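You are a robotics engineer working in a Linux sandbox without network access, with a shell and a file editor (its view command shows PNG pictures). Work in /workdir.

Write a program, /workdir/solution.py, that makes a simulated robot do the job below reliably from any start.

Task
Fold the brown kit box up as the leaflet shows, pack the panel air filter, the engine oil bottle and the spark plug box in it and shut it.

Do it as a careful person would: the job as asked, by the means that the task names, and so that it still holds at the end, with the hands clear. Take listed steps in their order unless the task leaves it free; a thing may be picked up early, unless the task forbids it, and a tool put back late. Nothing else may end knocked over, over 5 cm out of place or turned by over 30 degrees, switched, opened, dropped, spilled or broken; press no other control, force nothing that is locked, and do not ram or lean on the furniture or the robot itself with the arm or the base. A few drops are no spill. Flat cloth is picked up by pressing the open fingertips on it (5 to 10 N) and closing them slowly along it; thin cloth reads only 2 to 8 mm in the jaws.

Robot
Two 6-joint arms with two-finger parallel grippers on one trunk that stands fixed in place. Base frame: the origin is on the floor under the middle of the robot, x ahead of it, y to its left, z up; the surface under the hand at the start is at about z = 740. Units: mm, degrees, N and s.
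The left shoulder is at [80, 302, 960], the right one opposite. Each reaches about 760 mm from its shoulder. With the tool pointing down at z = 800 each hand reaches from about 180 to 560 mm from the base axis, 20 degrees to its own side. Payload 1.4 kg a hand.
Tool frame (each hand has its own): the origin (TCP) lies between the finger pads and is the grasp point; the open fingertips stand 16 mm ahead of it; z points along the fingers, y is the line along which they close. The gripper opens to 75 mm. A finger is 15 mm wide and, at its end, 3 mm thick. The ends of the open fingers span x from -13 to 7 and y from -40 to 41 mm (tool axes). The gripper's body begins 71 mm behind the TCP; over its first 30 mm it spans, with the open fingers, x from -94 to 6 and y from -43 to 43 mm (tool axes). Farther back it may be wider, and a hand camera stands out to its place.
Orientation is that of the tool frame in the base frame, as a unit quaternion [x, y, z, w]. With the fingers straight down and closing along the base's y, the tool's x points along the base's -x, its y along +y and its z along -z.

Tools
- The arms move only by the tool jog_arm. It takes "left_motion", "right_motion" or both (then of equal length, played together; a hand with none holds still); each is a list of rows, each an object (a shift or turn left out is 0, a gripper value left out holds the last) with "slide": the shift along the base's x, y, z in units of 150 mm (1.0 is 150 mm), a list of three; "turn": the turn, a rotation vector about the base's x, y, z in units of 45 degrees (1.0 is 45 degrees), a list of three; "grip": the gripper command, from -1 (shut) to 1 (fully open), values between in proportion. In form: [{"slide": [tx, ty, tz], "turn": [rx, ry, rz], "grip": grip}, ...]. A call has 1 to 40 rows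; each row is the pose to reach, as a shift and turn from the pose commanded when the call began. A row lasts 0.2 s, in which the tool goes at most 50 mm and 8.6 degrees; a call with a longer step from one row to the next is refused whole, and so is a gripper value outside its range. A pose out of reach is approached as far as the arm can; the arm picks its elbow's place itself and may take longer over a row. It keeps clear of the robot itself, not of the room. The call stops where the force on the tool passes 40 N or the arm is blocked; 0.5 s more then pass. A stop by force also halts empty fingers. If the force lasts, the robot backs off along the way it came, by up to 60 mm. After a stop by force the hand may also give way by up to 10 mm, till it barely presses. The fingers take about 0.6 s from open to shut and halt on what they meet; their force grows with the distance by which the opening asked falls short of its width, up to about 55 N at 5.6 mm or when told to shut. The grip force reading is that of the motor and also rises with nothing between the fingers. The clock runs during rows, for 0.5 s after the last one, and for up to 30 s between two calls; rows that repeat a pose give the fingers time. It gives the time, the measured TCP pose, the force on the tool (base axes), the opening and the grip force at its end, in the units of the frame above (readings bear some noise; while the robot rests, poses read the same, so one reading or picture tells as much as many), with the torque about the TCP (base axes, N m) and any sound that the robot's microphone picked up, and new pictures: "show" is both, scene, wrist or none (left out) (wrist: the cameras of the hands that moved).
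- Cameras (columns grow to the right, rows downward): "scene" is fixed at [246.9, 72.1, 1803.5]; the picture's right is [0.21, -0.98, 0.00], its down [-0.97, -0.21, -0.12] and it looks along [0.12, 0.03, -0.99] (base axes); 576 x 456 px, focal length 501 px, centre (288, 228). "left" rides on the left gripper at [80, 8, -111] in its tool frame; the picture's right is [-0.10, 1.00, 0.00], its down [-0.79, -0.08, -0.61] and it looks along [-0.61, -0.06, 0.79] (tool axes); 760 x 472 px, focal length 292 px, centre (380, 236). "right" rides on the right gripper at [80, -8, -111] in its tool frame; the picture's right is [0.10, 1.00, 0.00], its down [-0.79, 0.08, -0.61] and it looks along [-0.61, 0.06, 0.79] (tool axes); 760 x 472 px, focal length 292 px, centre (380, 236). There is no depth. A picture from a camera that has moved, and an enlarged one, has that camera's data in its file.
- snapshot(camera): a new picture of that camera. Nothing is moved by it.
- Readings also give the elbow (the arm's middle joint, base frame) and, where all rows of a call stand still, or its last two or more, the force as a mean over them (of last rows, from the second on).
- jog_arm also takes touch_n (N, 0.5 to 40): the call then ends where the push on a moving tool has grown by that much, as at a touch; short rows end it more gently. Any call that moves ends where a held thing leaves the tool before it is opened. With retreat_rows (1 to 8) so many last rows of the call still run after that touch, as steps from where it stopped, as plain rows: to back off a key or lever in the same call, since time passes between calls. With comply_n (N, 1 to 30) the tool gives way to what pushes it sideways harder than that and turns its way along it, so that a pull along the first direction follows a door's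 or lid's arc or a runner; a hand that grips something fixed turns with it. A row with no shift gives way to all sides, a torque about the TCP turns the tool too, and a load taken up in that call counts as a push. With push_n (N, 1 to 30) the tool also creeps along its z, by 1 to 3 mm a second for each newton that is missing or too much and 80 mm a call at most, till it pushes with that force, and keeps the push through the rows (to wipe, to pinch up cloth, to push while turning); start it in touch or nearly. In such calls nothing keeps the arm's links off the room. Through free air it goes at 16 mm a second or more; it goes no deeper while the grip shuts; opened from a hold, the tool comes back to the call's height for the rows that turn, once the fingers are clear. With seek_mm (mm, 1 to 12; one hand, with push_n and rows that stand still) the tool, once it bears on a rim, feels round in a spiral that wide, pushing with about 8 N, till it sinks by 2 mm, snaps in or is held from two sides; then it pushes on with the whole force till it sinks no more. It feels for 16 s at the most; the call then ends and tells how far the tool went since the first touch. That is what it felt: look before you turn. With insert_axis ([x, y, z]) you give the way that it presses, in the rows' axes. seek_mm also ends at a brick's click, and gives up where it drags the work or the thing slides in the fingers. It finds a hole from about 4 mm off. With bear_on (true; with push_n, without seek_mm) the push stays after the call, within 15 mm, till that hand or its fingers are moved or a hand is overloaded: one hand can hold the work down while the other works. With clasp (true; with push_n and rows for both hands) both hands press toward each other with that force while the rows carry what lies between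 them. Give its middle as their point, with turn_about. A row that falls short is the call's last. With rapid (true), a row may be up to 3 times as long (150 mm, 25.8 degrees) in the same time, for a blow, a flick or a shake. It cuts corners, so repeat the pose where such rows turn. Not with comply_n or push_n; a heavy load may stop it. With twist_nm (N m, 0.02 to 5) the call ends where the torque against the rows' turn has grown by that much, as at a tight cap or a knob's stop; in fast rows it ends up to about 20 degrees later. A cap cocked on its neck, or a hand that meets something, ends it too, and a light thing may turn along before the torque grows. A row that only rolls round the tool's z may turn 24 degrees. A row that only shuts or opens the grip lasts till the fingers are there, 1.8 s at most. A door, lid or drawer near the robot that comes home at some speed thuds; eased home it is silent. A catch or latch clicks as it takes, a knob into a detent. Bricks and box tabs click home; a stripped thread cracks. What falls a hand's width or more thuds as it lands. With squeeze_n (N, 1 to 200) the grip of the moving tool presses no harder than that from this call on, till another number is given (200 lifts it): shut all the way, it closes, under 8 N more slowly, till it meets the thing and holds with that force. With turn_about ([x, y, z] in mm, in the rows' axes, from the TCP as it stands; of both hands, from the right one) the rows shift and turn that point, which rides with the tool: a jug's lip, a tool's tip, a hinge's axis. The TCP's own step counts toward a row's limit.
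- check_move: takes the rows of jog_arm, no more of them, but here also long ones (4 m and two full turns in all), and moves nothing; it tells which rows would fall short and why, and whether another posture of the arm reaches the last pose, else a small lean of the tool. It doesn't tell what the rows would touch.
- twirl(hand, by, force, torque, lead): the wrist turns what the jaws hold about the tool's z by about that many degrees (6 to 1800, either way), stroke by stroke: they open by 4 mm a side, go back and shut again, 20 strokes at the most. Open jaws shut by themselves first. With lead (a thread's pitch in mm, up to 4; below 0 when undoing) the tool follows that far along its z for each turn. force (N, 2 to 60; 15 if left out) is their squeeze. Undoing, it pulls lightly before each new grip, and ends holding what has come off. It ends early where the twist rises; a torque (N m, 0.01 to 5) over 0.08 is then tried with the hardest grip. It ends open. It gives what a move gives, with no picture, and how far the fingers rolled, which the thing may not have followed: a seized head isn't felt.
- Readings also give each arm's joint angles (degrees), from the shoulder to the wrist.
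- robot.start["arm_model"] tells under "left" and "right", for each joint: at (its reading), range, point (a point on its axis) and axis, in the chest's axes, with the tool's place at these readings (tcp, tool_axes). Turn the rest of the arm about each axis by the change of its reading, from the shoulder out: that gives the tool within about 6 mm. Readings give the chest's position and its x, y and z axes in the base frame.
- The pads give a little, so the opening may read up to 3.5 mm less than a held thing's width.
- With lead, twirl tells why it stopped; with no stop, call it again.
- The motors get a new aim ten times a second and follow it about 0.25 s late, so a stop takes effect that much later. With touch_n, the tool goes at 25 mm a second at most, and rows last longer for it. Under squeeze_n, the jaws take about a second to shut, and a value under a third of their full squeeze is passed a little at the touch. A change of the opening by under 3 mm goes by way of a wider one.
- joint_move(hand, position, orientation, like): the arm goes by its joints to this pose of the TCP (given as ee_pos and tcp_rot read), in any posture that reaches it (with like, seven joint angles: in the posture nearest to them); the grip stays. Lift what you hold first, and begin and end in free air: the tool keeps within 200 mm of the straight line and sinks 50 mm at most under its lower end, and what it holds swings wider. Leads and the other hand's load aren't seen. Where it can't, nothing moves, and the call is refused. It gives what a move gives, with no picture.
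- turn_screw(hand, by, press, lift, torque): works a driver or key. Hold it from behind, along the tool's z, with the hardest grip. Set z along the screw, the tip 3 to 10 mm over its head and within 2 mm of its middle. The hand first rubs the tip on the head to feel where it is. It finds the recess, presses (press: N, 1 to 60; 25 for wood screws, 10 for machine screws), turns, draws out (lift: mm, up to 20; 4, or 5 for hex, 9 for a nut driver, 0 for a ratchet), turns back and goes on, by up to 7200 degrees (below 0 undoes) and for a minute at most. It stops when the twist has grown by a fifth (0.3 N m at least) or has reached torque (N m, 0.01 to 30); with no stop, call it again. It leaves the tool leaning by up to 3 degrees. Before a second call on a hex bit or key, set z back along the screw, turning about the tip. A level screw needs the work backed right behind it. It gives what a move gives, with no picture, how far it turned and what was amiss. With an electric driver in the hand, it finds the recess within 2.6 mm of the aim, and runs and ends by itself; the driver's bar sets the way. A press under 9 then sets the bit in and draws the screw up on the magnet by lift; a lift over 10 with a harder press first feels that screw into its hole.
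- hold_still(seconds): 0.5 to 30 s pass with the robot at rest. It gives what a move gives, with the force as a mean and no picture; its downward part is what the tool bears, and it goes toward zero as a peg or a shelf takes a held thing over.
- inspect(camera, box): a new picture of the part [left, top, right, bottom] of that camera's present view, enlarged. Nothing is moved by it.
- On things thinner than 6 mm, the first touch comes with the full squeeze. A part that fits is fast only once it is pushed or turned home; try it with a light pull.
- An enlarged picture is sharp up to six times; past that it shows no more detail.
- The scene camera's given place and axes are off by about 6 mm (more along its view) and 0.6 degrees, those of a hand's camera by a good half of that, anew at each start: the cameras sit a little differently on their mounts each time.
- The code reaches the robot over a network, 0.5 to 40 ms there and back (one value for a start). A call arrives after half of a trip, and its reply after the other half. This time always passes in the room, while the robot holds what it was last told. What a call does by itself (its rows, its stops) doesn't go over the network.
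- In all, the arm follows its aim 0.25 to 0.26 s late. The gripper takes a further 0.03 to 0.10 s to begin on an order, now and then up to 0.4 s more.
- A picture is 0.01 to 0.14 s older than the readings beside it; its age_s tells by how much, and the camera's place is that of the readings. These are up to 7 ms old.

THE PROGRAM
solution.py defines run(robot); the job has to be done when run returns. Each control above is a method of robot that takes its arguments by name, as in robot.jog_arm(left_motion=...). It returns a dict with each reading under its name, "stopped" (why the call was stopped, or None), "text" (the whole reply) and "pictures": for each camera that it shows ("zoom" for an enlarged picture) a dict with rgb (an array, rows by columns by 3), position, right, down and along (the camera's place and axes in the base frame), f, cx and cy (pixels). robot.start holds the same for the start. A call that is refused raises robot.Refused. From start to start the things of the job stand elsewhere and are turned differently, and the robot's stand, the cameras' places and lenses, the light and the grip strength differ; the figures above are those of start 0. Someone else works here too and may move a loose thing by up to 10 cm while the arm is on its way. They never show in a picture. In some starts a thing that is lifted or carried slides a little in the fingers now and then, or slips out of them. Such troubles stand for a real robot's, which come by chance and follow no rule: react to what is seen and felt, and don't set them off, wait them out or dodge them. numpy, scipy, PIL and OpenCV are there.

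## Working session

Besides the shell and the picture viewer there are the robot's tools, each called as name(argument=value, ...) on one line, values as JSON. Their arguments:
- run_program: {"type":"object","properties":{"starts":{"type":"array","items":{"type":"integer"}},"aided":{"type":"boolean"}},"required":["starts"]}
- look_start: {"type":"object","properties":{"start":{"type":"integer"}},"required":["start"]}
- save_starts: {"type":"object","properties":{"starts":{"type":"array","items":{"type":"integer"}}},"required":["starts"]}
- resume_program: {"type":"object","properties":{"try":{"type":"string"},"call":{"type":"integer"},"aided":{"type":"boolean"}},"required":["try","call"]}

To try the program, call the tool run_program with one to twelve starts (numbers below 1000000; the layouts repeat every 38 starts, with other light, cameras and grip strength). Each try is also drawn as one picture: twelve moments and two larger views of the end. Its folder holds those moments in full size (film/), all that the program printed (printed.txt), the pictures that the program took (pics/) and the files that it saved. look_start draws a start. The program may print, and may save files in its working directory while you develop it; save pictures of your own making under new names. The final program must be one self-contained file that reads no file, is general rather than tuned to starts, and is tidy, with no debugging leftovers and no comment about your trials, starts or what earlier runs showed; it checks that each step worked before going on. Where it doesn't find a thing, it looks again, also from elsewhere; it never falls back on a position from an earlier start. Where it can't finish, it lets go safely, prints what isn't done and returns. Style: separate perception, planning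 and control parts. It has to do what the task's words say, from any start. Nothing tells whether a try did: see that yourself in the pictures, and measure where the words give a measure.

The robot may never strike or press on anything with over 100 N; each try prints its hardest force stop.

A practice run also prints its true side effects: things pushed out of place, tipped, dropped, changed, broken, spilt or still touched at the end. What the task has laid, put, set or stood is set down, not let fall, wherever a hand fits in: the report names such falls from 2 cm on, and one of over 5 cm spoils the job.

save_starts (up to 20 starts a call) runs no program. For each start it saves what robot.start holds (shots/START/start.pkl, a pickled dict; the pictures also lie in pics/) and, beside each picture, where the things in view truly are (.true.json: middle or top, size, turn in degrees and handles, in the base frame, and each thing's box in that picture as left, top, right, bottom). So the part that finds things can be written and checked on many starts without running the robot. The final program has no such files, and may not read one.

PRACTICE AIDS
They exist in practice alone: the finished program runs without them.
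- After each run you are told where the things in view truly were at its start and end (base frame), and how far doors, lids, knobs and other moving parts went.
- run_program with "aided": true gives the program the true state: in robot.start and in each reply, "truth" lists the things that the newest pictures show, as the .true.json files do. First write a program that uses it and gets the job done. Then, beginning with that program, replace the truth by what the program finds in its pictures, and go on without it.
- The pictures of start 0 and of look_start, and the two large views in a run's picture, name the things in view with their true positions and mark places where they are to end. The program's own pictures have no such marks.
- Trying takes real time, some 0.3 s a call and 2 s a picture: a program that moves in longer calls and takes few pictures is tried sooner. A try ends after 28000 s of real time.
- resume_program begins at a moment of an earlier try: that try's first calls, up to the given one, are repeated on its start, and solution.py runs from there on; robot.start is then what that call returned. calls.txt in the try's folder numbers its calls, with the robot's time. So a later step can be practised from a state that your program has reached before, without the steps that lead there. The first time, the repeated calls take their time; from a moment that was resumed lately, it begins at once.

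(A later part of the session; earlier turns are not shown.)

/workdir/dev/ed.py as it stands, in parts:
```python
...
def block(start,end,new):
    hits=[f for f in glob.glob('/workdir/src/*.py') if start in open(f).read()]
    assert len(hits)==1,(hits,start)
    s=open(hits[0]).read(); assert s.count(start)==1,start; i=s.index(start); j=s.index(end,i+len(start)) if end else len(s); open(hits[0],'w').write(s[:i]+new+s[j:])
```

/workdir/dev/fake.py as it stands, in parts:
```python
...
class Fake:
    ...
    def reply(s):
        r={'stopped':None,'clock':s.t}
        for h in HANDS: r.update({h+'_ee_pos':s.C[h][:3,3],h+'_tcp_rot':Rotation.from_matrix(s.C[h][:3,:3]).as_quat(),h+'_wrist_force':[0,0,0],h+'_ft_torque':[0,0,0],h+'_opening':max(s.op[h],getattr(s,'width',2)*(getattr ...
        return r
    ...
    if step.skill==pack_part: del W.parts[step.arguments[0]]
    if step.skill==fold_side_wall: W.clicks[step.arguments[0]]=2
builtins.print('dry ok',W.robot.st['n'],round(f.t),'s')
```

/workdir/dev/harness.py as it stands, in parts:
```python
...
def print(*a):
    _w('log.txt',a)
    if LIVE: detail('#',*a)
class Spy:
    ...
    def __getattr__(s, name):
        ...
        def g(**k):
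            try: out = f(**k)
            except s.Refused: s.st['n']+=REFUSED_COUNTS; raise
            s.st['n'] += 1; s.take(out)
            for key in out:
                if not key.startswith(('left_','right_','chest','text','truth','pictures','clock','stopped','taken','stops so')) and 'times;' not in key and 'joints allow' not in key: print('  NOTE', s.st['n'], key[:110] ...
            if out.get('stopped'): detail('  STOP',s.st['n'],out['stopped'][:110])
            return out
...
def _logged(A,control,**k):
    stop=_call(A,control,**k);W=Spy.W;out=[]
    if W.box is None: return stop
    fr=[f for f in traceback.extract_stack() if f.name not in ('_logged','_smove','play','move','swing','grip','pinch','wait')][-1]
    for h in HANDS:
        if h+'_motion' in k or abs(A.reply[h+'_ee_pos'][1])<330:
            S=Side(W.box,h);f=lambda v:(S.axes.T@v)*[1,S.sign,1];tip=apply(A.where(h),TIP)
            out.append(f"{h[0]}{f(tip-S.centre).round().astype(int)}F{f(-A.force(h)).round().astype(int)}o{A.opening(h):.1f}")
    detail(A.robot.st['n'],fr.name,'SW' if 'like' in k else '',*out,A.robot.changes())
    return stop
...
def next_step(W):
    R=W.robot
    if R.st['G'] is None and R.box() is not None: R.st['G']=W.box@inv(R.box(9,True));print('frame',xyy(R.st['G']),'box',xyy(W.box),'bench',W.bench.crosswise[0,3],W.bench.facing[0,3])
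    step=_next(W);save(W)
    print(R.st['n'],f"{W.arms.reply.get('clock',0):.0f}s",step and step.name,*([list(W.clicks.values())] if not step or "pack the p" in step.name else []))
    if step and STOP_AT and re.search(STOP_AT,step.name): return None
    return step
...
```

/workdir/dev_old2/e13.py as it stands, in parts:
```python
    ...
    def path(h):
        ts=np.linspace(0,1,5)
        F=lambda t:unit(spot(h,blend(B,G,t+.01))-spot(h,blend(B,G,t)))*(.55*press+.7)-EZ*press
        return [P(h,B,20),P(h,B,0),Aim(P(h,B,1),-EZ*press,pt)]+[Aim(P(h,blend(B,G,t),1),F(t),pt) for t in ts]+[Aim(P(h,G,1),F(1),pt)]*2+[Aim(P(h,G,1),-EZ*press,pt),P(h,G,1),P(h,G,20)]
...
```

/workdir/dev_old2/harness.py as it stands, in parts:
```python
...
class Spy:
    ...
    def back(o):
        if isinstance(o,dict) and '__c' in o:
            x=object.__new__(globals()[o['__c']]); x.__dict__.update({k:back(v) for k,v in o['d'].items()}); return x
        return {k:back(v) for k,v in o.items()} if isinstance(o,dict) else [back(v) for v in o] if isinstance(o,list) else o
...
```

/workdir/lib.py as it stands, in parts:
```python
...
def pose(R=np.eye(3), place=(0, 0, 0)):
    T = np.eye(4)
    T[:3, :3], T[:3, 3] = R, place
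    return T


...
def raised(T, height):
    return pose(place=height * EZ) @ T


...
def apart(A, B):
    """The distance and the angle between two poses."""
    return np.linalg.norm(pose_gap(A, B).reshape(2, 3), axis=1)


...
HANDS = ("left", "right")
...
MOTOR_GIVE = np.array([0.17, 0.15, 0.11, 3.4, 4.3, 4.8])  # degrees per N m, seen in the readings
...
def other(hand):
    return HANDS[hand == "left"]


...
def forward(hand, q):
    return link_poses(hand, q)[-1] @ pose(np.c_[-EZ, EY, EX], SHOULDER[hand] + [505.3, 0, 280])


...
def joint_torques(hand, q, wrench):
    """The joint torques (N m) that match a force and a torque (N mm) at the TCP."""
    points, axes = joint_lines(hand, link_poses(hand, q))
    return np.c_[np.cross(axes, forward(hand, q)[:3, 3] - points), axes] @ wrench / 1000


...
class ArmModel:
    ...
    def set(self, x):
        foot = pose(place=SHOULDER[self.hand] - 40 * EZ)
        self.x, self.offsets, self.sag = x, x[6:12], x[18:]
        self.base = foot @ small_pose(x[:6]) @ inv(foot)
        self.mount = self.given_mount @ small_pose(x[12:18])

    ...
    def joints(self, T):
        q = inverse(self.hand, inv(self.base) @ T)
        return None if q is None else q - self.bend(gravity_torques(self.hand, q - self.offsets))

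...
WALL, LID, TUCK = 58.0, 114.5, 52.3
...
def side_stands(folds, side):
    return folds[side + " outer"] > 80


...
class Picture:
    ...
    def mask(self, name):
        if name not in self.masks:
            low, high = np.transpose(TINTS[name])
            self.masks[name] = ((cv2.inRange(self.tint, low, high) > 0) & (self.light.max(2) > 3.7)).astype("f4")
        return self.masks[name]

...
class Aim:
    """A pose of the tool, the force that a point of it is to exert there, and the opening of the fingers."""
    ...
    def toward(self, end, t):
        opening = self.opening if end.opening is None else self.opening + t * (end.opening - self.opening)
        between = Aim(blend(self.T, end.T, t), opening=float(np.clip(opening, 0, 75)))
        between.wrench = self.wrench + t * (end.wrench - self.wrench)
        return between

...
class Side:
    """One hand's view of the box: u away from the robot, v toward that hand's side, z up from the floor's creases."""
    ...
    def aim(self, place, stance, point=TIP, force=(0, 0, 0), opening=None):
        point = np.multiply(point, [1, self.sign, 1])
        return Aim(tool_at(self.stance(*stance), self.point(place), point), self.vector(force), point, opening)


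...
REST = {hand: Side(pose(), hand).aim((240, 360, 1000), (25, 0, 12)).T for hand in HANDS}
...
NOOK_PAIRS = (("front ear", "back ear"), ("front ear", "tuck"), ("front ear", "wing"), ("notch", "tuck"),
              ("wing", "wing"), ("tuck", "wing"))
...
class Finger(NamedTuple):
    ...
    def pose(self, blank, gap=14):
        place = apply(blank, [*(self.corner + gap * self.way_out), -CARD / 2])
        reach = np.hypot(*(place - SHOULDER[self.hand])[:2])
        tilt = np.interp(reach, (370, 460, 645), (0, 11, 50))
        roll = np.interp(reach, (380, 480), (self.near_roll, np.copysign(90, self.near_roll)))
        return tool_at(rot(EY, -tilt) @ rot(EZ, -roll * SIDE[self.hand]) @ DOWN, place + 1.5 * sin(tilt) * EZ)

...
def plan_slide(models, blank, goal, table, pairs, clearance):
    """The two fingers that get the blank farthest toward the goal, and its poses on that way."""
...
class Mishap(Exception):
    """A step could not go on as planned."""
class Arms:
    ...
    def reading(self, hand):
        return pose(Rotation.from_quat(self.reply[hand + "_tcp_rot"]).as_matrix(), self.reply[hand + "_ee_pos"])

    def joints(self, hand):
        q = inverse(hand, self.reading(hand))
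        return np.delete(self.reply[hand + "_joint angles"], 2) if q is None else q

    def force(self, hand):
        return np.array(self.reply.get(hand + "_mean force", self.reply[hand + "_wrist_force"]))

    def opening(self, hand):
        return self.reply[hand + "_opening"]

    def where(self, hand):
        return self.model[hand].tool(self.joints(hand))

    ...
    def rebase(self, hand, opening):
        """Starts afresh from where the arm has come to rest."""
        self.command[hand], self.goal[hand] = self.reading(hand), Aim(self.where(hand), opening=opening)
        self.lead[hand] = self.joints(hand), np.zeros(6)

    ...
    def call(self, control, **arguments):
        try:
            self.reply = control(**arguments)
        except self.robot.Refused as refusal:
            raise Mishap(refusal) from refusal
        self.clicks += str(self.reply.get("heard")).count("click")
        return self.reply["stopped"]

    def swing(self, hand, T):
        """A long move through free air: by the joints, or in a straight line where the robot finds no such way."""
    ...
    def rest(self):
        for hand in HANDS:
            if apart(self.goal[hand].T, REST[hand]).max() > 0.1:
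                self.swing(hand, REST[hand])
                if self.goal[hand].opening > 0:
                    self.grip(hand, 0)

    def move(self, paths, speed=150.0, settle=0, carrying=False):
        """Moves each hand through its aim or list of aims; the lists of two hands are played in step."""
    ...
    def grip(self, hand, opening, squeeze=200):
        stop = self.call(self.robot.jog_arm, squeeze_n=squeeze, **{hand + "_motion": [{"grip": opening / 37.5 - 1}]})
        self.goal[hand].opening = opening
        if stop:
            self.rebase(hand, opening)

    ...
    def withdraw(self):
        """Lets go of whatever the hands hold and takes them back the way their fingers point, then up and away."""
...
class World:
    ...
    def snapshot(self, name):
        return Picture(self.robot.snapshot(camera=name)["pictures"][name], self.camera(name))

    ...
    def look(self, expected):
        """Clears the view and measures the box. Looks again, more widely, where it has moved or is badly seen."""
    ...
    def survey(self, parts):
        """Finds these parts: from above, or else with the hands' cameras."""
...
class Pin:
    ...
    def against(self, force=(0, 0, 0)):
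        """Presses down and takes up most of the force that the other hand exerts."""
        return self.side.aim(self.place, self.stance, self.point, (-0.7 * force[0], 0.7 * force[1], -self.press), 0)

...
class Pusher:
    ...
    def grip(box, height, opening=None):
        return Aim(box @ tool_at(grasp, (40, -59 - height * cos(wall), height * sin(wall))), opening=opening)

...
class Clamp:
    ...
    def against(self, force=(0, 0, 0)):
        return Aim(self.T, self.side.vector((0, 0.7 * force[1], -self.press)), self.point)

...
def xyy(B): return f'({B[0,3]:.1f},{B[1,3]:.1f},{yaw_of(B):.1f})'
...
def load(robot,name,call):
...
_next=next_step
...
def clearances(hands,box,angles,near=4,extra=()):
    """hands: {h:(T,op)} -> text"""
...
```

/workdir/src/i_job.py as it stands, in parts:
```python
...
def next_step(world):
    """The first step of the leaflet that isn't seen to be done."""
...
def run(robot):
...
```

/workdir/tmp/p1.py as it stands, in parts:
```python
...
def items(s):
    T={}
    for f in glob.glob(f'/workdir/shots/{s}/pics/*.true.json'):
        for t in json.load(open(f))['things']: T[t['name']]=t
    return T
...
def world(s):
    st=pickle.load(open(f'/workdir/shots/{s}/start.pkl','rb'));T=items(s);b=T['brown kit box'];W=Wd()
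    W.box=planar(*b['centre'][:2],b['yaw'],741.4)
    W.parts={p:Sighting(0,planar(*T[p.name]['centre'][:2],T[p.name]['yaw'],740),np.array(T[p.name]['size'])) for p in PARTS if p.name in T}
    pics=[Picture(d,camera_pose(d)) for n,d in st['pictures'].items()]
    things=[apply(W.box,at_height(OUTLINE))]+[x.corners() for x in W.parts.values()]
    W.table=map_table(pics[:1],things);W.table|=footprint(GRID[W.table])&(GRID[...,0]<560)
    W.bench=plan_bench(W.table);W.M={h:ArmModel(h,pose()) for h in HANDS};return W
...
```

```bash
cd /workdir; ./ed <<'E'
sub('''        """Starts afresh from where the arm has come to rest."""
        self.command[hand], self.goal[hand] = self.reading(hand), Aim(self.where(hand), opening=opening)
        self.lead[hand] = self.joints(hand), np.zeros(6)
''','''        """Starts afresh from where the arm has come to rest. A push that lasts stays part of its command."""
        q, push = self.joints(hand), -np.r_[self.force(hand), np.multiply(self.reply[hand + "_ft_torque"], 1000)]
        give = joint_torques(hand, q, push) * MOTOR_GIVE * (np.linalg.norm(push[:3]) > 7)
        self.command[hand], self.goal[hand] = forward(hand, q + give), Aim(self.where(hand), opening=opening)
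        self.lead[hand] = q, np.zeros(6)

    def at_rest(self, hand):
        return apart(self.goal[hand].T, REST[hand]).max() < 20
''')
sub('''        if self.opening(hand) > opening + 1.5:''','''        if opening == 0 and self.opening(hand) > 1.5:''')
sub('''        if stop:
            self.rebase(hand, opening)
            raise Mishap(stop)
        self.command''','''        if stop:
            self.recover()
            raise Mishap(stop)
        self.command''')
sub('''            if apart(self.goal[hand].T, REST[hand]).max() > 0.1:
                self.swing(hand, REST[hand])
                if self.goal[hand].opening > 0:
                    self.grip(hand, 0)
''','''            if not self.at_rest(hand):
                self.swing(hand, REST[hand])
            if self.goal[hand].opening > 0:
                self.grip(hand, 0)
''')
sub('''                harmless = max(map(self.lag, rows)) < 8 if "out of reach" in stop else "left the tool" in stop and not carrying
                for hand, aims in rows.items():
                    self.rebase(hand, self.goal[hand].opening)
                    aims[:0] = [self.goal[hand].toward(aim, t) for aim in aims[:1] for t in (0.25, 0.5, 0.75)]
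                if not harmless:
                    raise Mishap(stop)
''','''                nearly_there = "out of reach" in stop and max(map(self.lag, rows)) < 8
                self.recover()
                if not nearly_there and (carrying or "left the tool" not in stop):
                    raise Mishap(stop)
                for hand, aims in rows.items():
                    aims[:0] = [self.goal[hand].toward(aim, t) for aim in aims[:1] for t in (0.25, 0.5, 0.75)]
''')
sub('''        if stop:
            self.rebase(hand, opening)

''','''        if stop:
            self.recover()

''')
sub('''    def at_rest(self, hand):''','''    def recover(self):
        """A stop leaves both arms commanded to where they are."""
        for hand in HANDS:
            self.rebase(hand, self.goal[hand].opening)

    def at_rest(self, hand):''')
sub('''            if apart(self.goal[hand].T, REST[hand]).max() > 0.1:
                for back''','''            if not self.at_rest(hand):
                for back''')
sub('''        self.parts, self.brought, self.clicks = {}, set(), dict.fromkeys(HANDS, 0)''','''        self.parts, self.brought = {}, set()''')
sub('''        return self.side.aim((self.u, v, z), (20, lean), (3, 0, 16), force, 0)''',
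'''        """Far out to the side the wrist is turned toward the robot, away from what stands at the table's back."""
        return self.side.aim((self.u, v, z), (20, lean, np.interp(v, (200, 290), (0, -22))), (3, 0, 16), force, 0)''')
sub('''    arms.swing(hand, side.aim((0, 250, 60), (15, 58)).T)
    arms.move({hand: side.aim((0, 240, 10), (15, 58), opening=0)''','''    arms.swing(hand, side.aim((0, 250, 60), (15, 58, -10)).T)
    arms.move({hand: side.aim((0, 240, 10), (15, 58, -10), opening=0)''')
sub('''    arms, clicks, other_stands = world.arms, world.arms.clicks, side_stands(world.folds, other(hand))
''','''    arms, other_stands = world.arms, side_stands(world.folds, other(hand))
    arms.clicks = 0
''')
sub('''    world.clicks[hand] += arms.clicks - clicks
''','')
sub('''    arms, side, clicks = world.arms, Side(world.box, hand), world.arms.clicks
''','''    arms, side = world.arms, Side(world.box, hand)
''')
sub('''        if arms.clicks > clicks:''','''        if arms.clicks >= TABS:''')
sub('''WALL, LID, TUCK = 58.0, 114.5, 52.3
''','''WALL, LID, TUCK = 58.0, 114.5, 52.3
TABS = 2  # on each inner wall
''')
sub('''(59, 25), (59, 25)''','''(59, 21), (59, 21)''')
block('def work(world):','def run(robot):','''def attempt(world, name, action, *arguments):
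    """Tells whether an action went through. After a mishap the hands let go and withdraw."""
    try:
        action(world, *arguments)
        world.arms.rest()
    except Mishap as mishap:
        print(f"Trying to {name}: {mishap}")
        world.arms.withdraw()
        return False
    return True


def review(world, step):
    world.look(step.folds)
    if step.skill in (park_part, pack_part):
        world.survey(list(world.parts))


def work(world):
    """Takes one step after the other, and looks after each what has come of it."""
    tries = collections.Counter()
    while step := next_step(world):
        tries[step.name] += 1
        if tries[step.name] > step.tries:
            raise Mishap(f"could not {step.name}")
        attempt(world, step.name, step.skill, *step.arguments)
        if not any(attempt(world, "look at the work", review, step) for _ in range(2)):
            raise Mishap(f"lost sight of the work after trying to {step.name}")


''')
E
python3 - <<'E'
import re
p='/workdir/dev/harness.py';s=open(p).read()
s=s.replace(''',*([list(W.clicks.values())] if not step or "pack the p" in step.name else []))''',')')
s=s.replace("and 'joints allow' not in key:","and 'joints allow' not in key and 'hardest press' not in key:")
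s=s.replace("    return stop\nArms.call=_logged","    if AFTER_SWING and 'like' in k and not stop: A.call(A.robot.jog_arm,**{k['hand']+'_motion':[{'slide':[0,0,0]}]})\n    return stop\nAFTER_SWING=False\nArms.call=_logged")
open(p,'w').write(s)
p='/workdir/dev/fake.py';s=open(p).read()
s=s.replace("    if step.skill==fold_side_wall: W.clicks[step.arguments[0]]=2\n","");open(p,'w').write(s)
E
grep -n "out of reach" runs/08*/log.txt | head -5 | cut -c1-250; grep -h "STOP" runs/08*/detail.txt | sed 's/STOP [0-9]* stopped in row [0-9]* ([a-z ]*)://; s/at [0-9]* N.*//' | sort | uniq -c; tail -12 src/i_job.py; grep -n "hardest press" runs/087_start25/log.txt | head -2
```

```text
runs/082_start0/log.txt:7: NOTE 101 left hand out of reach, approached as far as the arm can row 5 (row 5: the arm would meet the robot's body; short by 20.0 mm and 3.0 degrees)
runs/082_start0/log.txt:8:Trying to slide the blank between the hands: left hand out of reach, approached as far as the arm can
runs/082_start0/log.txt:9: NOTE 105 left hand out of reach, approached as far as the arm can row 1 (row 1: joint 4 at its end (1 is at the shoulder); short by 7.0 mm and 0.0 degrees)
runs/082_start0/log.txt:12: NOTE 112 left hand out of reach, approached as far as the arm can row 5 (row 5: the arm would meet the robot's body; short by 21.0 mm and 3.0 degrees)
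runs/082_start0/log.txt:13:Trying to slide the blank between the hands: left hand out of reach, approached as far as the arm can
      2   the arm was blocked (forearm on something outside); the commanded pose is now t
     17   the force on the tool passed its limit 
     10   the held thing left the tool; the commanded pose is now the measured one
            raise Mishap(f"lost sight of the work after trying to {step.name}")


def run(robot):
    world = World(robot)
    try:
        prepare(world)
        work(world)
        print("The box is folded, packed and shut.")
    except Mishap as mishap:
        print(f"Not done: {mishap}.")
        world.arms.withdraw()
35: NOTE 243 hardest press of base, trunk or arm so far 38 N
37: NOTE 244 hardest press of base, trunk or arm so far 38 N
```

```bash
cd /workdir; cat > tmp/m1.py <<'E'
def main(W):
    s=_next(W)
    try: s.skill(W,*s.arguments)
    except Mishap as m: print('MISHAP',m)
E
./mk 'USE_TRUTH=False;RESUME=("087_start18",147);SPLIT="slide_blank"' tmp/m1.py; python3 dev/fake.py 25 | tail -22 | grep -v "^[0-9]* [0-9]* "
```

```text
Traceback (most recent call last):
  File "/workdir/dev/fake.py", line 46, in <module>
    if step.skill==park_part: W.parts[step.arguments[0]]=W.parts[step.arguments[0]]._replace(pose=pl[3])
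                                                                                                  ~~^^^
TypeError: 'NoneType' object is not subscriptable
```

resume_program(try="087_start18", call=147, aided=true)

```text
start 18: the program ran to its end; ended at 161 s after 19 calls; force stops 1, the hardest at 44 N; side effects: kit box left side is still touched; kit box left front ear is still touched; kit box right dust is still touched; picture: runs/088_start18/film.png
truly, at the start (base frame, mm): brown kit box middle [253.0, -5.0, 741.0], turned -81.0 degrees; panel air filter middle [394.0, 252.0, 750.0], turned -98.0 degrees; brown kit box inside top [257.0, -4.0, 743.0], turned -81.0 degrees; engine oil bottle middle [339.0, -368.0, 752.0], turned 71.0 degrees; spark plug box middle [292.0, 254.0, 752.0], turned -62.0 degrees; brown kit box right back ear middle [357.0, -105.0, 741.0], turned to 0.0 degrees (shut 90.0, open 0.0); brown kit box right outer wall middle [273.0, -126.0, 741.0], turned to -0.0 degrees (shut 90.0, open 0.0); brown kit box right wall top middle [278.0, -158.0, 741.0], turned to 0.0 degrees (shut 90.0, open 0.0); brown kit box right inner wall middle [283.0, -189.0, 741.0], turned to 0.0 degrees (shut 90.0, open 0.0); brown kit box back wall middle [340.0, 9.0, 741.0], turned to -0.0 degrees (shut 90.0, open 0.0); brown kit box right lid wing middle [443.0, -79.0, 741.0], turned to 0.0 degrees (shut 90.0, open 0.0); brown kit box right front ear middle [186.0, -133.0, 741.0], turned to -0.0 degrees (shut 90.0, open 0.0); brown kit box left back ear middle [320.0, 124.0, 741.0], turned to 0.0 degrees (shut 90.0, open 0.0); brown kit box lid middle [425.0, 23.0, 741.0], turned to -0.0 degrees (shut 90.0, open 0.0); brown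 kit box left wall top middle [228.0, 148.0, 741.0], turned to 0.0 degrees (shut 90.0, open 0.0); brown kit box front wall middle [166.0, -19.0, 741.0], turned to 0.0 degrees (shut 90.0, open 0.0)
truly, at the end (base frame, mm): brown kit box middle [379.0, 14.0, 742.0], turned -156.0 degrees; panel air filter middle [585.0, 264.0, 750.0], turned 178.0 degrees; brown kit box inside top [381.0, 11.0, 743.0], turned -156.0 degrees; engine oil bottle middle [426.0, -524.0, 752.0], turned -16.0 degrees; spark plug box middle [422.0, 458.0, 752.0], turned 12.0 degrees; brown kit box left front ear middle [449.0, 141.0, 742.0], turned to 0.0 degrees (shut 90.0, open 0.0); brown kit box right lid wing middle [358.0, -189.0, 742.0], turned to -0.0 degrees (shut 90.0, open 0.0); brown kit box left wall top middle [520.0, 78.0, 742.0], turned to 0.1 degrees (shut 90.0, open 0.0); brown kit box left outer wall middle [491.0, 65.0, 742.0], turned to -0.0 degrees (shut 90.0, open 0.0); brown kit box left inner wall middle [549.0, 91.0, 742.0], turned to 0.0 degrees (shut 90.0, open 0.0); brown kit box tuck flap middle [486.0, -220.0, 742.0], turned to 0.1 degrees (shut 90.0, open 0.0); brown kit box lid middle [451.0, -145.0, 742.0], turned to -0.0 degrees (shut 90.0, open 0.0); brown kit box right back ear middle [309.0, -113.0, 742.0], turned to 0.1 degrees (shut 90.0, open 0.0); brown kit box front wall middle [343.0, 94.0, 742.0], turned to 0.0 degrees (shut 90.0, open 0.0); brown kit box left back ear middle [521.0, -17.0, 742.0], turned to 0.1 degrees (shut 90.0, open 0.0); brown kit box back wall middle [416.0, -66.0, 742.0], turned to -0.0 degrees (shut 90.0, open 0.0)
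truly, parts that move: brown kit box right back ear turns from 90 (shut) to 0 (open) degrees: 0 at the start, 0 to 0.2 on the way, 0.1 at the end; brown kit box right outer wall turns from 90 (shut) to 0 (open) degrees: -0 at the start, -0 to 0.2 on the way, 0.1 at the end; brown kit box right wall top turns from 90 (shut) to 0 (open) degrees: 0 at the start, 0 to 0 on the way, -0 at the end; brown kit box right inner wall turns from 90 (shut) to 0 (open) degrees: 0 at the start, 0 to 0 on the way, -0 at the end; brown kit box back wall turns from 90 (shut) to 0 (open) degrees: -0 at the start, -0 to -0 on the way, -0 at the end; brown kit box right lid wing turns from 90 (shut) to 0 (open) degrees: 0 at the start, 0 to 0.2 on the way, -0 at the end; brown kit box right front ear turns from 90 (shut) to 0 (open) degrees: -0 at the start, -0 to 0.2 on the way, 0.2 at the end; brown kit box left back ear turns from 90 (shut) to 0 (open) degrees: 0 at the start, 0 to 0.1 on the way, 0.1 at the end
```

```bash
cd /workdir; cut -c1-150 runs/088_start18/detail.txt | tail -17; cat > tmp/e3.py <<'E'
import sys;sys.path.insert(0,'/workdir')
from lib import *
import builtins
pr=builtins.print
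W=load(None,'087_start18',147);A=W.arms
f,way=plan_slide(A.model,W.box,W.bench.crosswise,W.table,NOOK_PAIRS,55);pr(f)
for st in way:
    P={x.hand:x.pose(st,-4) for x in f};pr(xyy(st),P['left'][:3,3],A.model['left'].joints(P['left']),clearances({h:(T,0) for h,T in P.items()},st,{},near=-5))
E
python3 tmp/e3.py
```

```text
152 feel_table l[-77 161 -2]F[2 -4 -20]o0.0 r[238 100 -2]F[0 2 -6]o0.0 
153 slide_blank l[-77 160 0]F[-1 -1 2]o0.0 r[238 100 -1]F[-2 3 2]o0.0 
154 slide_blank l[-64 149 0]F[2 -2 -1]o0.0 r[229 86 -2]F[1 -1 -3]o0.0 
155 slide_blank l[-45 160 -1]F[3 -1 -1]o0.0 r[228 99 -1]F[-2 3 -2]o0.0 x=292 y=10 yaw=-107
156 slide_blank l[-22 168 -2]F[5 0 -2]o0.0 r[226 117 -1]F[-3 3 -2]o0.0 x=301 y=12 yaw=-113
157 slide_blank l[7 175 -2]F[3 0 -1]o0.0 r[217 139 -1]F[-4 4 -3]o0.0 x=312 y=14 yaw=-120
158 slide_blank l[35 179 -2]F[3 -1 -1]o0.0 r[204 159 -2]F[-4 1 -2]o0.0 x=320 yaw=-128
159 slide_blank l[61 181 -2]F[3 1 -1]o0.0 r[194 173 -2]F[1 0 2]o0.0 x=330 y=16 yaw=-134
160 slide_blank l[88 180 -3]F[3 -2 -1]o0.0 r[187 183 -2]F[-4 3 -1]o0.0 x=342 yaw=-140
161 slide_blank l[121 178 -2]F[0 -2 -2]o0.0 r[179 192 -2]F[-5 2 -2]o0.0 x=359 yaw=-146
162 slide_blank l[138 175 -3]F[6 -4 -5]o0.0 r[169 199 -2]F[-4 3 -3]o0.0 x=365 y=14 yaw=-150
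163 slide_blank l[166 171 -3]F[7 -6 -9]o0.0 r[163 202 -2]F[-6 2 -6]o0.0 x=381 yaw=-155
164 slide_blank l[168 170 -4]F[15 -9 -26]o0.0 r[154 205 -2]F[-7 1 -4]o0.0 
 STOP 165 stopped in row 3 (left hand): the force on the tool passed its limit at 44 N (the readings are from after the 
165 slide_blank l[165 173 -2]F[0 -1 -6]o0.0 r[150 206 -1]F[3 0 -2]o0.0 x=379
# MISHAP stopped in row 3 (left hand): the force on the tool passed its limit at 44 N (the readings are from after the stop); the commanded pose is no
# end call 165 clock 161 real 31
[Finger(hand='left', corner=array([-151.,  -67.]), way_out=array([-0.7, -0.7]), near_roll=-80), Finger(hand='right', corner=array([ 88., 230.]), way_out=array([0.8, 0.6]), near_roll=0)]
(276.5,5.8,-103.8) [249.5 165.1 756. ] [ 25.3  15.5 147.8  15.   89.2 101.6] l:JOINT 5 [ 24.9  15.5 148.1  16.4  90.  104.9]
(284.5,7.7,-110.2) [275.3 168.9 756. ] [ 21.8  18.8 142.4  17.   89.3  98.1] l:JOINT 9 [ 21.5  18.9 142.7  18.4  90.  101.5]
(293.2,9.3,-116.5) [301.9 170.6 756. ] [ 19.3  22.4 136.5  19.4  89.3  95.6] 
(302.5,10.6,-122.9) [328.9 169.9 756. ] [ 17.7  26.2 129.9  22.2  89.3  93.9] 
(312.3,11.6,-129.2) [356.2 167.  756. ] [ 16.7  30.1 122.7  25.3  89.3  92.9] 
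(322.7,12.1,-135.6) [383.5 161.7 756. ] [ 16.2  34.3 115.   28.8  89.3  92.5] 
(333.5,12.1,-141.9) [410.2 154.1 756. ] [ 16.3  37.9 108.3  30.8  89.7  92.6] 
(344.8,11.7,-148.3) [435.7 144.2 756.1] [ 17.1  39.7 104.9  29.   90.7  96.1] 
(356.4,10.6,-154.6) [460.5 132.1 756.1] [ 18.2  41.8 101.3  27.1  91.9  99.9] l:JOINT 6 [ 18.1  42.  101.7  28.6  92.5 103.5]
(368.3,8.9,-161.0) [484.1 118.  756. ] [ 19.6  43.9  98.2  24.6  93.4 103.9] l:JOINT 2 [ 19.5  44.1  98.6  26.1  94.  107.5]
(380.4,6.6,-167.3) [505.9 101.8 755.7] [ 21.5  45.3  97.4  18.5  95.9 106.8] l:JOINT -0 [ 21.3  45.4  97.8  20.1  96.4 110.4]
(392.7,3.6,-173.7) [526.4  83.8 755.3] [ 23.4  47.3  95.9  12.8  98.7 107.9] l:JOINT -2 [ 23.3  47.5  96.3  14.3  99.1 111.5]
```

```bash
cd /workdir; ./ed <<'E'
sub('''    arms.move({hand: [raised(poses[hand], levels[hand] - 0.2) for poses in along] for hand in HANDS}, speed=60)
''','''    for poses in along:
        arms.move({hand: raised(poses[hand], levels[hand] - 0.2) for hand in HANDS}, speed=60)
        for hand in HANDS:  # a fingertip that drags on the table digs in, unless it is eased off
            levels[hand] += np.clip((arms.force(hand)[2] - 5) / 3, 0, 2)
''')
E
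./mk 'USE_TRUTH=False;RESUME=("087_start6",282);AFTER_SWING=True' tmp/m1.py
```

```text
(no output)
```

resume_program(try="087_start6", call=282, aided=true)

```text
start 6: the program ran to its end; ended at 416 s after 25 calls; force stops 0; side effects: kit box front is still touched; kit box right back ear is still touched; picture: runs/089_start6/film.png
truly, at the start (base frame, mm): brown kit box middle [499.0, -140.0, 741.0], turned 5.0 degrees; panel air filter middle [565.0, 255.0, 750.0], turned -141.0 degrees; brown kit box inside top [499.0, -137.0, 743.0], turned 5.0 degrees; engine oil bottle middle [361.0, -422.0, 752.0], turned -137.0 degrees; spark plug box middle [465.0, 367.0, 752.0], turned 167.0 degrees; brown kit box left lid wing middle [381.0, 26.0, 741.0], turned to 0.0 degrees (shut 90.0, open 0.0); brown kit box left inner wall middle [313.0, -156.0, 741.0], turned to -0.0 degrees (shut 90.0, open 0.0); brown kit box left wall top middle [345.0, -154.0, 741.0], turned to -0.0 degrees (shut 90.0, open 0.0); brown kit box left outer wall middle [377.0, -151.0, 741.0], turned to -0.0 degrees (shut 90.0, open 0.0); brown kit box tuck flap middle [477.0, 116.0, 741.0], turned to -0.0 degrees (shut 90.0, open 0.0); brown kit box left back ear middle [376.0, -64.0, 741.0], turned to 0.0 degrees (shut 90.0, open 0.0); brown kit box left front ear middle [391.0, -237.0, 741.0], turned to -0.0 degrees (shut 90.0, open 0.0); brown kit box lid middle [484.0, 33.0, 741.0], turned to -0.0 degrees (shut 90.0, open 0.0); brown kit box back wall middle [491.0, -53.0, 741.0], turned to -0.0 degrees (shut 90.0, open 0.0); brown kit box front wall middle [506.0, -228.0, 741.0], turned to 0.0 degrees (shut 90.0, open 0.0); brown kit box right lid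 wing middle [587.0, 43.0, 741.0], turned to 0.0 degrees (shut 90.0, open 0.0)
truly, at the end (base frame, mm): brown kit box middle [475.0, 25.0, 741.0], turned -117.0 degrees; panel air filter middle [571.0, 265.0, 750.0], turned -138.0 degrees; brown kit box inside top [479.0, 23.0, 743.0], turned -117.0 degrees; engine oil bottle middle [380.0, -534.0, 752.0], turned 162.0 degrees; spark plug box middle [413.0, 451.0, 752.0], turned -168.0 degrees; brown kit box right back ear middle [465.0, -81.0, 773.0], turned to 70.4 degrees (shut 90.0, open 0.0); brown kit box front wall middle [424.0, 52.0, 770.0], turned to 92.3 degrees (shut 90.0, open 0.0); brown kit box right outer wall middle [419.0, -83.0, 742.0], turned to 0.7 degrees (shut 90.0, open 0.0); brown kit box right front ear middle [407.0, -36.0, 768.0], turned to 99.1 degrees (shut 90.0, open 0.0); brown kit box right wall top middle [404.0, -112.0, 742.0], turned to 0.3 degrees (shut 90.0, open 0.0); brown kit box left front ear middle [486.0, 115.0, 768.0], turned to 101.4 degrees (shut 90.0, open 0.0); brown kit box right inner wall middle [389.0, -140.0, 743.0], turned to -0.0 degrees (shut 90.0, open 0.0); brown kit box right lid wing middle [501.0, -104.0, 856.0], turned to 0.0 degrees (shut 90.0, open 0.0); brown kit box back wall middle [533.0, -4.0, 770.0], turned to 79.2 degrees (shut 90.0, open 0.0); brown kit box left back ear middle [549.0, 84.0, 774.0], turned to 99.0 degrees (shut 90.0, open 0.0); brown kit box left outer wall middle [532.0, 134.0, 742.0], turned to 0.3 degrees (shut 90.0, open 0.0)
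truly, parts that move: brown kit box left lid wing turns from 90 (shut) to 0 (open) degrees: 0 at the start, 0 to 0.1 on the way, 0 at the end; brown kit box left inner wall turns from 90 (shut) to 0 (open) degrees: -0 at the start, -0 to -0 on the way, 0 at the end; brown kit box left wall top turns from 90 (shut) to 0 (open) degrees: -0 at the start, -0 to 0.2 on the way, 0.2 at the end; brown kit box left outer wall turns from 90 (shut) to 0 (open) degrees: -0 at the start, -0 to 0.4 on the way, 0.3 at the end; brown kit box tuck flap turns from 90 (shut) to 0 (open) degrees: -0 at the start, -1.2 to 6.3 on the way, -1 at the end; brown kit box left back ear turns from 90 (shut) to 0 (open) degrees: 0 at the start, -3.4 to 168.2 on the way, 99 at the end; brown kit box left front ear turns from 90 (shut) to 0 (open) degrees: -0 at the start, -9 to 172 on the way, 101.4 at the end; brown kit box lid turns from 90 (shut) to 0 (open) degrees: -0 at the start, -26.7 to 52.7 on the way, -1.3 at the end
```

```bash
cd /workdir; cut -c1-150 runs/089_start6/detail.txt | sed -n 8,50p
```

```text
290 right_front_wall SW l[-68 93 103]F[1 0 -2]o0.0 r[24 86 17]F[0 0 -5]o2.1 
291 right_front_wall l[-69 93 103]F[0 0 -1]o0.0 r[24 86 17]F[0 -1 -5]o2.1 
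292 right_front_wall l[-60 41 30]F[3 -1 -1]o7.1 r[24 86 17]F[2 0 -6]o2.1 F=80
293 right_front_wall l[-56 40 32]F[2 0 -1]o2.6 r[24 86 17]F[0 0 -5]o2.1 F=89 x=424 yaw=-90
294 right_front_wall l[-58 41 30]F[-1 0 0]o39.6 r[24 86 17]F[1 -1 -5]o2.1 F=82
295 right_front_wall l[-59 93 104]F[-1 1 2]o39.6 r[24 86 17]F[1 -1 -5]o2.1 
296 get_under_side_wall SW l[0 250 59]F[0 0 -1]o39.6 r[23 86 17]F[1 -1 -6]o2.1 
297 get_under_side_wall l[-1 251 59]F[-1 -1 0]o39.6 r[24 86 17]F[1 0 -5]o2.1 
298 get_under_side_wall l[-1 239 9]F[1 0 -2]o0.0 r[22 90 30]F[-2 2 1]o2.1 B=73 RBe=70 x=467 y=16 z=747 yaw=-117 tilt=5
299 get_under_side_wall l[0 200 10]F[2 1 -2]o0.0 r[22 90 30]F[-3 2 1]o2.1 
300 get_under_side_wall l[0 200 10]F[1 1 -3]o0.0 r[27 81 18]F[0 -1 -4]o2.3 B=80 RBe=74 x=470 y=21 z=742 yaw=-114 tilt=0 air[566 259 750]-142t0
301 roll_side_wall l[-2 82 105]F[-1 -1 2]o0.0 r[26 78 17]F[-2 1 -4]o2.2 y=24
302 roll_side_wall l[-4 73 88]F[3 -1 0]o18.0 r[26 78 17]F[1 -3 -3]o2.2 air[567 262 750]-142t0
303 roll_side_wall l[-6 79 64]F[2 -1 0]o52.2 r[26 78 17]F[0 -1 -3]o2.2 
304 roll_side_wall l[-5 79 45]F[3 -2 -2]o56.2 r[26 80 17]F[0 -1 -2]o2.2 
305 roll_side_wall l[3 74 46]F[5 -4 -10]o48.1 r[26 79 17]F[0 -1 -3]o2.3 F=92
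306 roll_side_wall l[14 69 39]F[4 0 -17]o30.3 r[26 78 17]F[-1 1 -1]o2.3 RBe=70 x=475 yaw=-117 air[571 265 750]-138t0
# MISHAP the side wall doesn't give way
# end call 306 clock 416 real 63
```

```bash
cd /workdir; ./ed <<'E'
sub('''    arms.move({hand: side.aim((0, 240, 10), (15, 58, -10), opening=0)''','''    before = world.snapshot(clamp.hand)
    arms.move({hand: side.aim((0, 240, 10), (15, 58, -10), opening=0)''')
sub('''    arms.move({clamp.hand: [clamp.T, clamp.against()]}, speed=60)
''','''    arms.move({clamp.hand: [clamp.T, clamp.against()]}, speed=60)
    if card_change(before, world.snapshot(clamp.hand)) > 0.3:
        raise Mishap("the box has turned in the grip")
''')
sub('''def map_table(pictures, things):''','''def card_change(before, after):
    """The share of the card that only one of two pictures from the same place shows."""
    first, second = before.mask("card") > 0, after.mask("card") > 0
    return (first ^ second).sum() / max((first | second).sum(), 1)


def map_table(pictures, things):''')
E
cat >> dev/harness.py <<'E'
_cc=card_change
def card_change(a,b):
    r=_cc(a,b);print('   change',round(r,2));return r
E
./mk 'USE_TRUTH=False'; cat lg
```

```text
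#!/usr/bin/env python3
import sys,glob,re
pat=sys.argv[1] if len(sys.argv)>1 else sorted(glob.glob('/workdir/runs/*'))[-1].split('/')[-1][:3]
show=sys.argv[2] if len(sys.argv)>2 else 'roll|wings|tuck the'
AB={'move the (\\w+) (\\w+) .*':r'park-\2','slide.*':'slide','pry the (\\w+).*':r'pry-\1','fold the (\\w+) wall up':r'\1','turn the box.*':'carry','fold the (\\w)\\w+ ears in':r'ears-\1','roll the (\\w).*':r'roll-\1','pack the \\w+ (\\w+).*':r'pack-\1','fold the wings.*':'wings','tuck the.*':'tuck'}
for d in sorted(glob.glob(f'/workdir/runs/{pat}*')):
    o='== '+d.split('/')[-1];step='';seen=set()
    for l in open(d+'/log.txt').read().split('\n'):
        m=re.match(r'(\d+) \d+s (.*)',l)
        if m:
            step=n=m[2]
            for a,b in AB.items(): n=re.sub('^'+a,b,n)
            o+=f' {m[1]}:{n}'
        elif l.startswith((' true',' est')):
            e=re.search(r'err \((.*),(.*),(.*)\) (.*) q\S+',l)
            if re.search(show,step): o+=' {'+re.sub(r' [LR][FB]e=(8[7-9]|9\d|10\d)\b','',l[5:]).strip()+'}'
            elif e and (max(abs(float(v)) for v in e.groups()[:3])>2 or re.search(r"=-?\d\d",re.sub(r"[LR][ti]=\S+","",e[4]))): o+=' {'+e[0]+'}'
        elif 'hardest press' in l or l.startswith('frame') or not l: pass
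        else:
            l=re.sub(r'Trying to [^:]*: |\(the readings.*|; the commanded.*|, approached as far as the arm can','',l).strip();k=re.sub(r'[\d.]+','',l)
            o+=f' [{l[:150]}]' if k not in seen or 'click' in l else '' if 'NOTE' in l else ' [same]';seen.add(k)
    print(o)
```

run_program(starts=[1,2,4,5,7,8,10,11,25,37], aided=true)

```text
start 1: the program ran to its end; ended at 775 s after 605 calls; force stops 2, the hardest at 43 N; side effects: none; picture: runs/090_start1/film.png
truly, at the start (base frame, mm): brown kit box middle [417.0, -51.0, 741.0], turned 91.0 degrees; panel air filter middle [596.0, 143.0, 750.0], turned -24.0 degrees; brown kit box inside top [413.0, -51.0, 743.0], turned 91.0 degrees; engine oil bottle middle [429.0, -459.0, 752.0], turned -24.0 degrees; spark plug box middle [413.0, 407.0, 752.0], turned -27.0 degrees; brown kit box right back ear middle [329.0, 64.0, 741.0], turned to 0.0 degrees (shut 90.0, open 0.0); brown kit box right inner wall middle [415.0, 136.0, 741.0], turned to 0.0 degrees (shut 90.0, open 0.0); brown kit box right wall top middle [415.0, 104.0, 741.0], turned to 0.0 degrees (shut 90.0, open 0.0); brown kit box right lid wing middle [240.0, 50.0, 741.0], turned to 0.0 degrees (shut 90.0, open 0.0); brown kit box back wall middle [328.0, -52.0, 741.0], turned to -0.0 degrees (shut 90.0, open 0.0); brown kit box left back ear middle [331.0, -168.0, 741.0], turned to 0.0 degrees (shut 90.0, open 0.0); brown kit box right outer wall middle [415.0, 72.0, 741.0], turned to -0.0 degrees (shut 90.0, open 0.0); brown kit box left lid wing middle [242.0, -156.0, 741.0], turned to 0.0 degrees (shut 90.0, open 0.0); brown kit box lid middle [242.0, -53.0, 741.0], turned to -0.0 degrees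 (shut 90.0, open 0.0); brown kit box left outer wall middle [418.0, -173.0, 741.0], turned to -0.0 degrees (shut 90.0, open 0.0); brown kit box left wall top middle [418.0, -206.0, 741.0], turned to 0.0 degrees (shut 90.0, open 0.0)
truly, at the end (base frame, mm): brown kit box middle [415.0, -2.0, 741.0], turned -85.0 degrees; panel air filter middle [416.0, 47.0, 753.0], turned 5.0 degrees; brown kit box inside top [419.0, -2.0, 743.0], turned -85.0 degrees; engine oil bottle middle [425.0, -51.0, 755.0], turned 6.0 degrees; spark plug box middle [418.0, -4.0, 755.0], turned 5.0 degrees; brown kit box left wall top middle [406.0, 88.0, 800.0], turned to 89.8 degrees (shut 90.0, open 0.0); brown kit box left front ear middle [371.0, 84.0, 771.0], turned to 89.5 degrees (shut 90.0, open 0.0); brown kit box right front ear middle [388.0, -95.0, 771.0], turned to 89.5 degrees (shut 90.0, open 0.0); brown kit box right wall top middle [424.0, -92.0, 799.0], turned to 92.9 degrees (shut 90.0, open 0.0); brown kit box left outer wall middle [406.0, 91.0, 771.0], turned to 89.5 degrees (shut 90.0, open 0.0); brown kit box left inner wall middle [407.0, 84.0, 771.0], turned to 89.5 degrees (shut 90.0, open 0.0); brown kit box left lid wing middle [412.0, 80.0, 776.0], turned to 88.9 degrees (shut 90.0, open 0.0); brown kit box right outer wall middle [424.0, -95.0, 771.0], turned to 89.5 degrees (shut 90.0, open 0.0); brown kit box right inner wall middle [423.0, -88.0, 771.0], turned to 86.4 degrees (shut 90.0, open 0.0); brown kit box right lid wing middle [428.0, -84.0, 776.0], turned to 88.9 degrees (shut 90.0, open 0.0); brown kit box right back ear middle [458.0, -89.0, 771.0], turned to 89.5 degrees (shut 90.0, open 0.0)
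truly, parts that move: brown kit box right back ear turns from 90 (shut) to 0 (open) degrees: 0 at the start, -7 to 172 on the way, 89.5 at the end; brown kit box right inner wall turns from 90 (shut) to 0 (open) degrees: 0 at the start, 0 to 111.5 on the way, 86.4 at the end; brown kit box right wall top turns from 90 (shut) to 0 (open) degrees: 0 at the start, 0 to 93.9 on the way, 92.9 at the end; brown kit box right lid wing turns from 90 (shut) to 0 (open) degrees: 0 at the start, -0.5 to 88.9 on the way, 88.9 at the end; brown kit box back wall turns from 90 (shut) to 0 (open) degrees: -0 at the start, -0 to 138.9 on the way, 86 at the end; brown kit box left back ear turns from 90 (shut) to 0 (open) degrees: 0 at the start, -4.1 to 170.9 on the way, 89.5 at the end; brown kit box right outer wall turns from 90 (shut) to 0 (open) degrees: -0 at the start, -0 to 91.1 on the way, 89.5 at the end; brown kit box left lid wing turns from 90 (shut) to 0 (open) degrees: 0 at the start, -1.2 to 97.4 on the way, 88.9 at the end

start 2: the program ran to its end; ended at 758 s after 573 calls; force stops 3, the hardest at 46 N; side effects: none; picture: runs/090_start2/film.png
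truly, at the start (base frame, mm): brown kit box middle [366.0, 91.0, 741.0], turned 28.0 degrees; panel air filter middle [530.0, 383.0, 750.0], turned -56.0 degrees; brown kit box inside top [364.0, 95.0, 743.0], turned 28.0 degrees; engine oil bottle middle [328.0, -378.0, 752.0], turned -23.0 degrees; spark plug box middle [439.0, 325.0, 752.0], turned 126.0 degrees; brown kit box left front ear middle [305.0, -40.0, 741.0], turned to -0.0 degrees (shut 90.0, open 0.0); brown kit box right lid wing middle [373.0, 295.0, 741.0], turned to 0.0 degrees (shut 90.0, open 0.0); brown kit box left outer wall middle [258.0, 33.0, 741.0], turned to -0.0 degrees (shut 90.0, open 0.0); brown kit box left wall top middle [230.0, 17.0, 741.0], turned to -0.0 degrees (shut 90.0, open 0.0); brown kit box left inner wall middle [202.0, 2.0, 741.0], turned to -0.0 degrees (shut 90.0, open 0.0); brown kit box right back ear middle [426.0, 223.0, 741.0], turned to 0.0 degrees (shut 90.0, open 0.0); brown kit box lid middle [283.0, 244.0, 741.0], turned to -0.0 degrees (shut 90.0, open 0.0); brown kit box back wall middle [324.0, 169.0, 741.0], turned to -0.0 degrees (shut 90.0, open 0.0); brown kit box tuck flap middle [243.0, 317.0, 741.0], turned to -0.0 degrees (shut 90.0, open 0.0); brown kit box front wall middle [408.0, 14.0, 741.0], turned to 0.0 degrees (shut 90.0, open 0.0); brown kit box left back ear middle [222.0, 112.0, 741.0], turned to 0.0 degrees (shut 90.0, open 0.0)
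truly, at the end (base frame, mm): spark plug box middle [435.0, 1.0, 755.0], turned -178.0 degrees; brown kit box left wall top middle [427.0, 92.0, 799.0], turned to 93.8 degrees (shut 90.0, open 0.0); brown kit box right front ear middle [398.0, -89.0, 771.0], turned to 89.5 degrees (shut 90.0, open 0.0); brown kit box right wall top middle [434.0, -88.0, 799.0], turned to 92.7 degrees (shut 90.0, open 0.0); brown kit box left outer wall middle [427.0, 96.0, 771.0], turned to 89.5 degrees (shut 90.0, open 0.0); brown kit box left inner wall middle [427.0, 88.0, 771.0], turned to 85.5 degrees (shut 90.0, open 0.0); brown kit box right outer wall middle [434.0, -91.0, 771.0], turned to 89.5 degrees (shut 90.0, open 0.0); brown kit box left lid wing middle [430.0, 85.0, 776.0], turned to 88.9 degrees (shut 90.0, open 0.0); brown kit box right inner wall middle [433.0, -84.0, 771.0], turned to 86.6 degrees (shut 90.0, open 0.0); brown kit box right lid wing middle [436.0, -80.0, 776.0], turned to 88.9 degrees (shut 90.0, open 0.0)
truly, parts that move: brown kit box left front ear turns from 90 (shut) to 0 (open) degrees: -0 at the start, -16 to 172 on the way, 89.5 at the end; brown kit box right lid wing turns from 90 (shut) to 0 (open) degrees: 0 at the start, -0.1 to 89.7 on the way, 88.9 at the end; brown kit box left outer wall turns from 90 (shut) to 0 (open) degrees: -0 at the start, -0 to 90.8 on the way, 89.5 at the end; brown kit box left wall top turns from 90 (shut) to 0 (open) degrees: -0 at the start, -0 to 95 on the way, 93.8 at the end; brown kit box left inner wall turns from 90 (shut) to 0 (open) degrees: -0 at the start, -0 to 106.7 on the way, 85.5 at the end; brown kit box right back ear turns from 90 (shut) to 0 (open) degrees: 0 at the start, -6.9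 to 172 on the way, 89.5 at the end; brown kit box lid turns from 90 (shut) to 0 (open) degrees: -0 at the start, -25.6 to 94.3 on the way, 94.3 at the end; brown kit box back wall turns from 90 (shut) to 0 (open) degrees: -0 at the start, -0.5 to 138.9 on the way, 88 at the end

start 4: the program ran to its end; ended at 664 s after 485 calls; force stops 1, the hardest at 42 N; side effects: none; picture: runs/090_start4/film.png
truly, at the start (base frame, mm): brown kit box middle [531.0, -28.0, 741.0], turned 101.0 degrees; panel air filter middle [554.0, 335.0, 750.0], turned -80.0 degrees; brown kit box inside top [527.0, -29.0, 743.0], turned 101.0 degrees; engine oil bottle middle [545.0, -376.0, 752.0], turned -52.0 degrees; spark plug box middle [684.0, 139.0, 752.0], turned 87.0 degrees; brown kit box tuck flap middle [279.0, -77.0, 741.0], turned to -0.0 degrees (shut 90.0, open 0.0); brown kit box left lid wing middle [378.0, -163.0, 741.0], turned to 0.0 degrees (shut 90.0, open 0.0); brown kit box right lid wing middle [339.0, 40.0, 741.0], turned to 0.0 degrees (shut 90.0, open 0.0); brown kit box lid middle [360.0, -61.0, 741.0], turned to -0.0 degrees (shut 90.0, open 0.0); brown kit box right back ear middle [424.0, 70.0, 741.0], turned to 0.0 degrees (shut 90.0, open 0.0); brown kit box left back ear middle [468.0, -158.0, 741.0], turned to 0.0 degrees (shut 90.0, open 0.0); brown kit box back wall middle [445.0, -45.0, 741.0], turned to -0.0 degrees (shut 90.0, open 0.0); brown kit box right inner wall middle [496.0, 155.0, 741.0], turned to 0.0 degrees (shut 90.0, open 0.0); brown kit box right wall top middle [502.0, 124.0, 741.0], turned to 0.0 degrees (shut 90.0, open 0.0); brown kit box right outer wall middle [508.0, 92.0, 741.0], turned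 to -0.0 degrees (shut 90.0, open 0.0); brown kit box left outer wall middle [554.0, -148.0, 741.0], turned to -0.0 degrees (shut 90.0, open 0.0)
truly, at the end (base frame, mm): brown kit box middle [438.0, -6.0, 741.0], turned -94.0 degrees; engine oil bottle middle [435.0, -52.0, 755.0], turned -4.0 degrees; spark plug box middle [433.0, -3.0, 755.0], turned -179.0 degrees; brown kit box right wall top middle [431.0, -96.0, 799.0], turned to 91.4 degrees (shut 90.0, open 0.0); brown kit box right front ear middle [396.0, -94.0, 772.0], turned to 89.5 degrees (shut 90.0, open 0.0); brown kit box left wall top middle [444.0, 84.0, 800.0], turned to 88.9 degrees (shut 90.0, open 0.0); brown kit box right outer wall middle [431.0, -100.0, 771.0], turned to 89.5 degrees (shut 90.0, open 0.0); brown kit box right inner wall middle [432.0, -92.0, 771.0], turned to 87.9 degrees (shut 90.0, open 0.0); brown kit box right lid wing middle [436.0, -89.0, 776.0], turned to 88.9 degrees (shut 90.0, open 0.0); brown kit box left outer wall middle [444.0, 87.0, 771.0], turned to 89.5 degrees (shut 90.0, open 0.0); brown kit box left inner wall middle [444.0, 80.0, 771.0], turned to 90.4 degrees (shut 90.0, open 0.0); brown kit box left lid wing middle [448.0, 76.0, 776.0], turned to 88.8 degrees (shut 90.0, open 0.0); brown kit box left back ear middle [478.0, 81.0, 770.0], turned to 89.5 degrees (shut 90.0, open 0.0)
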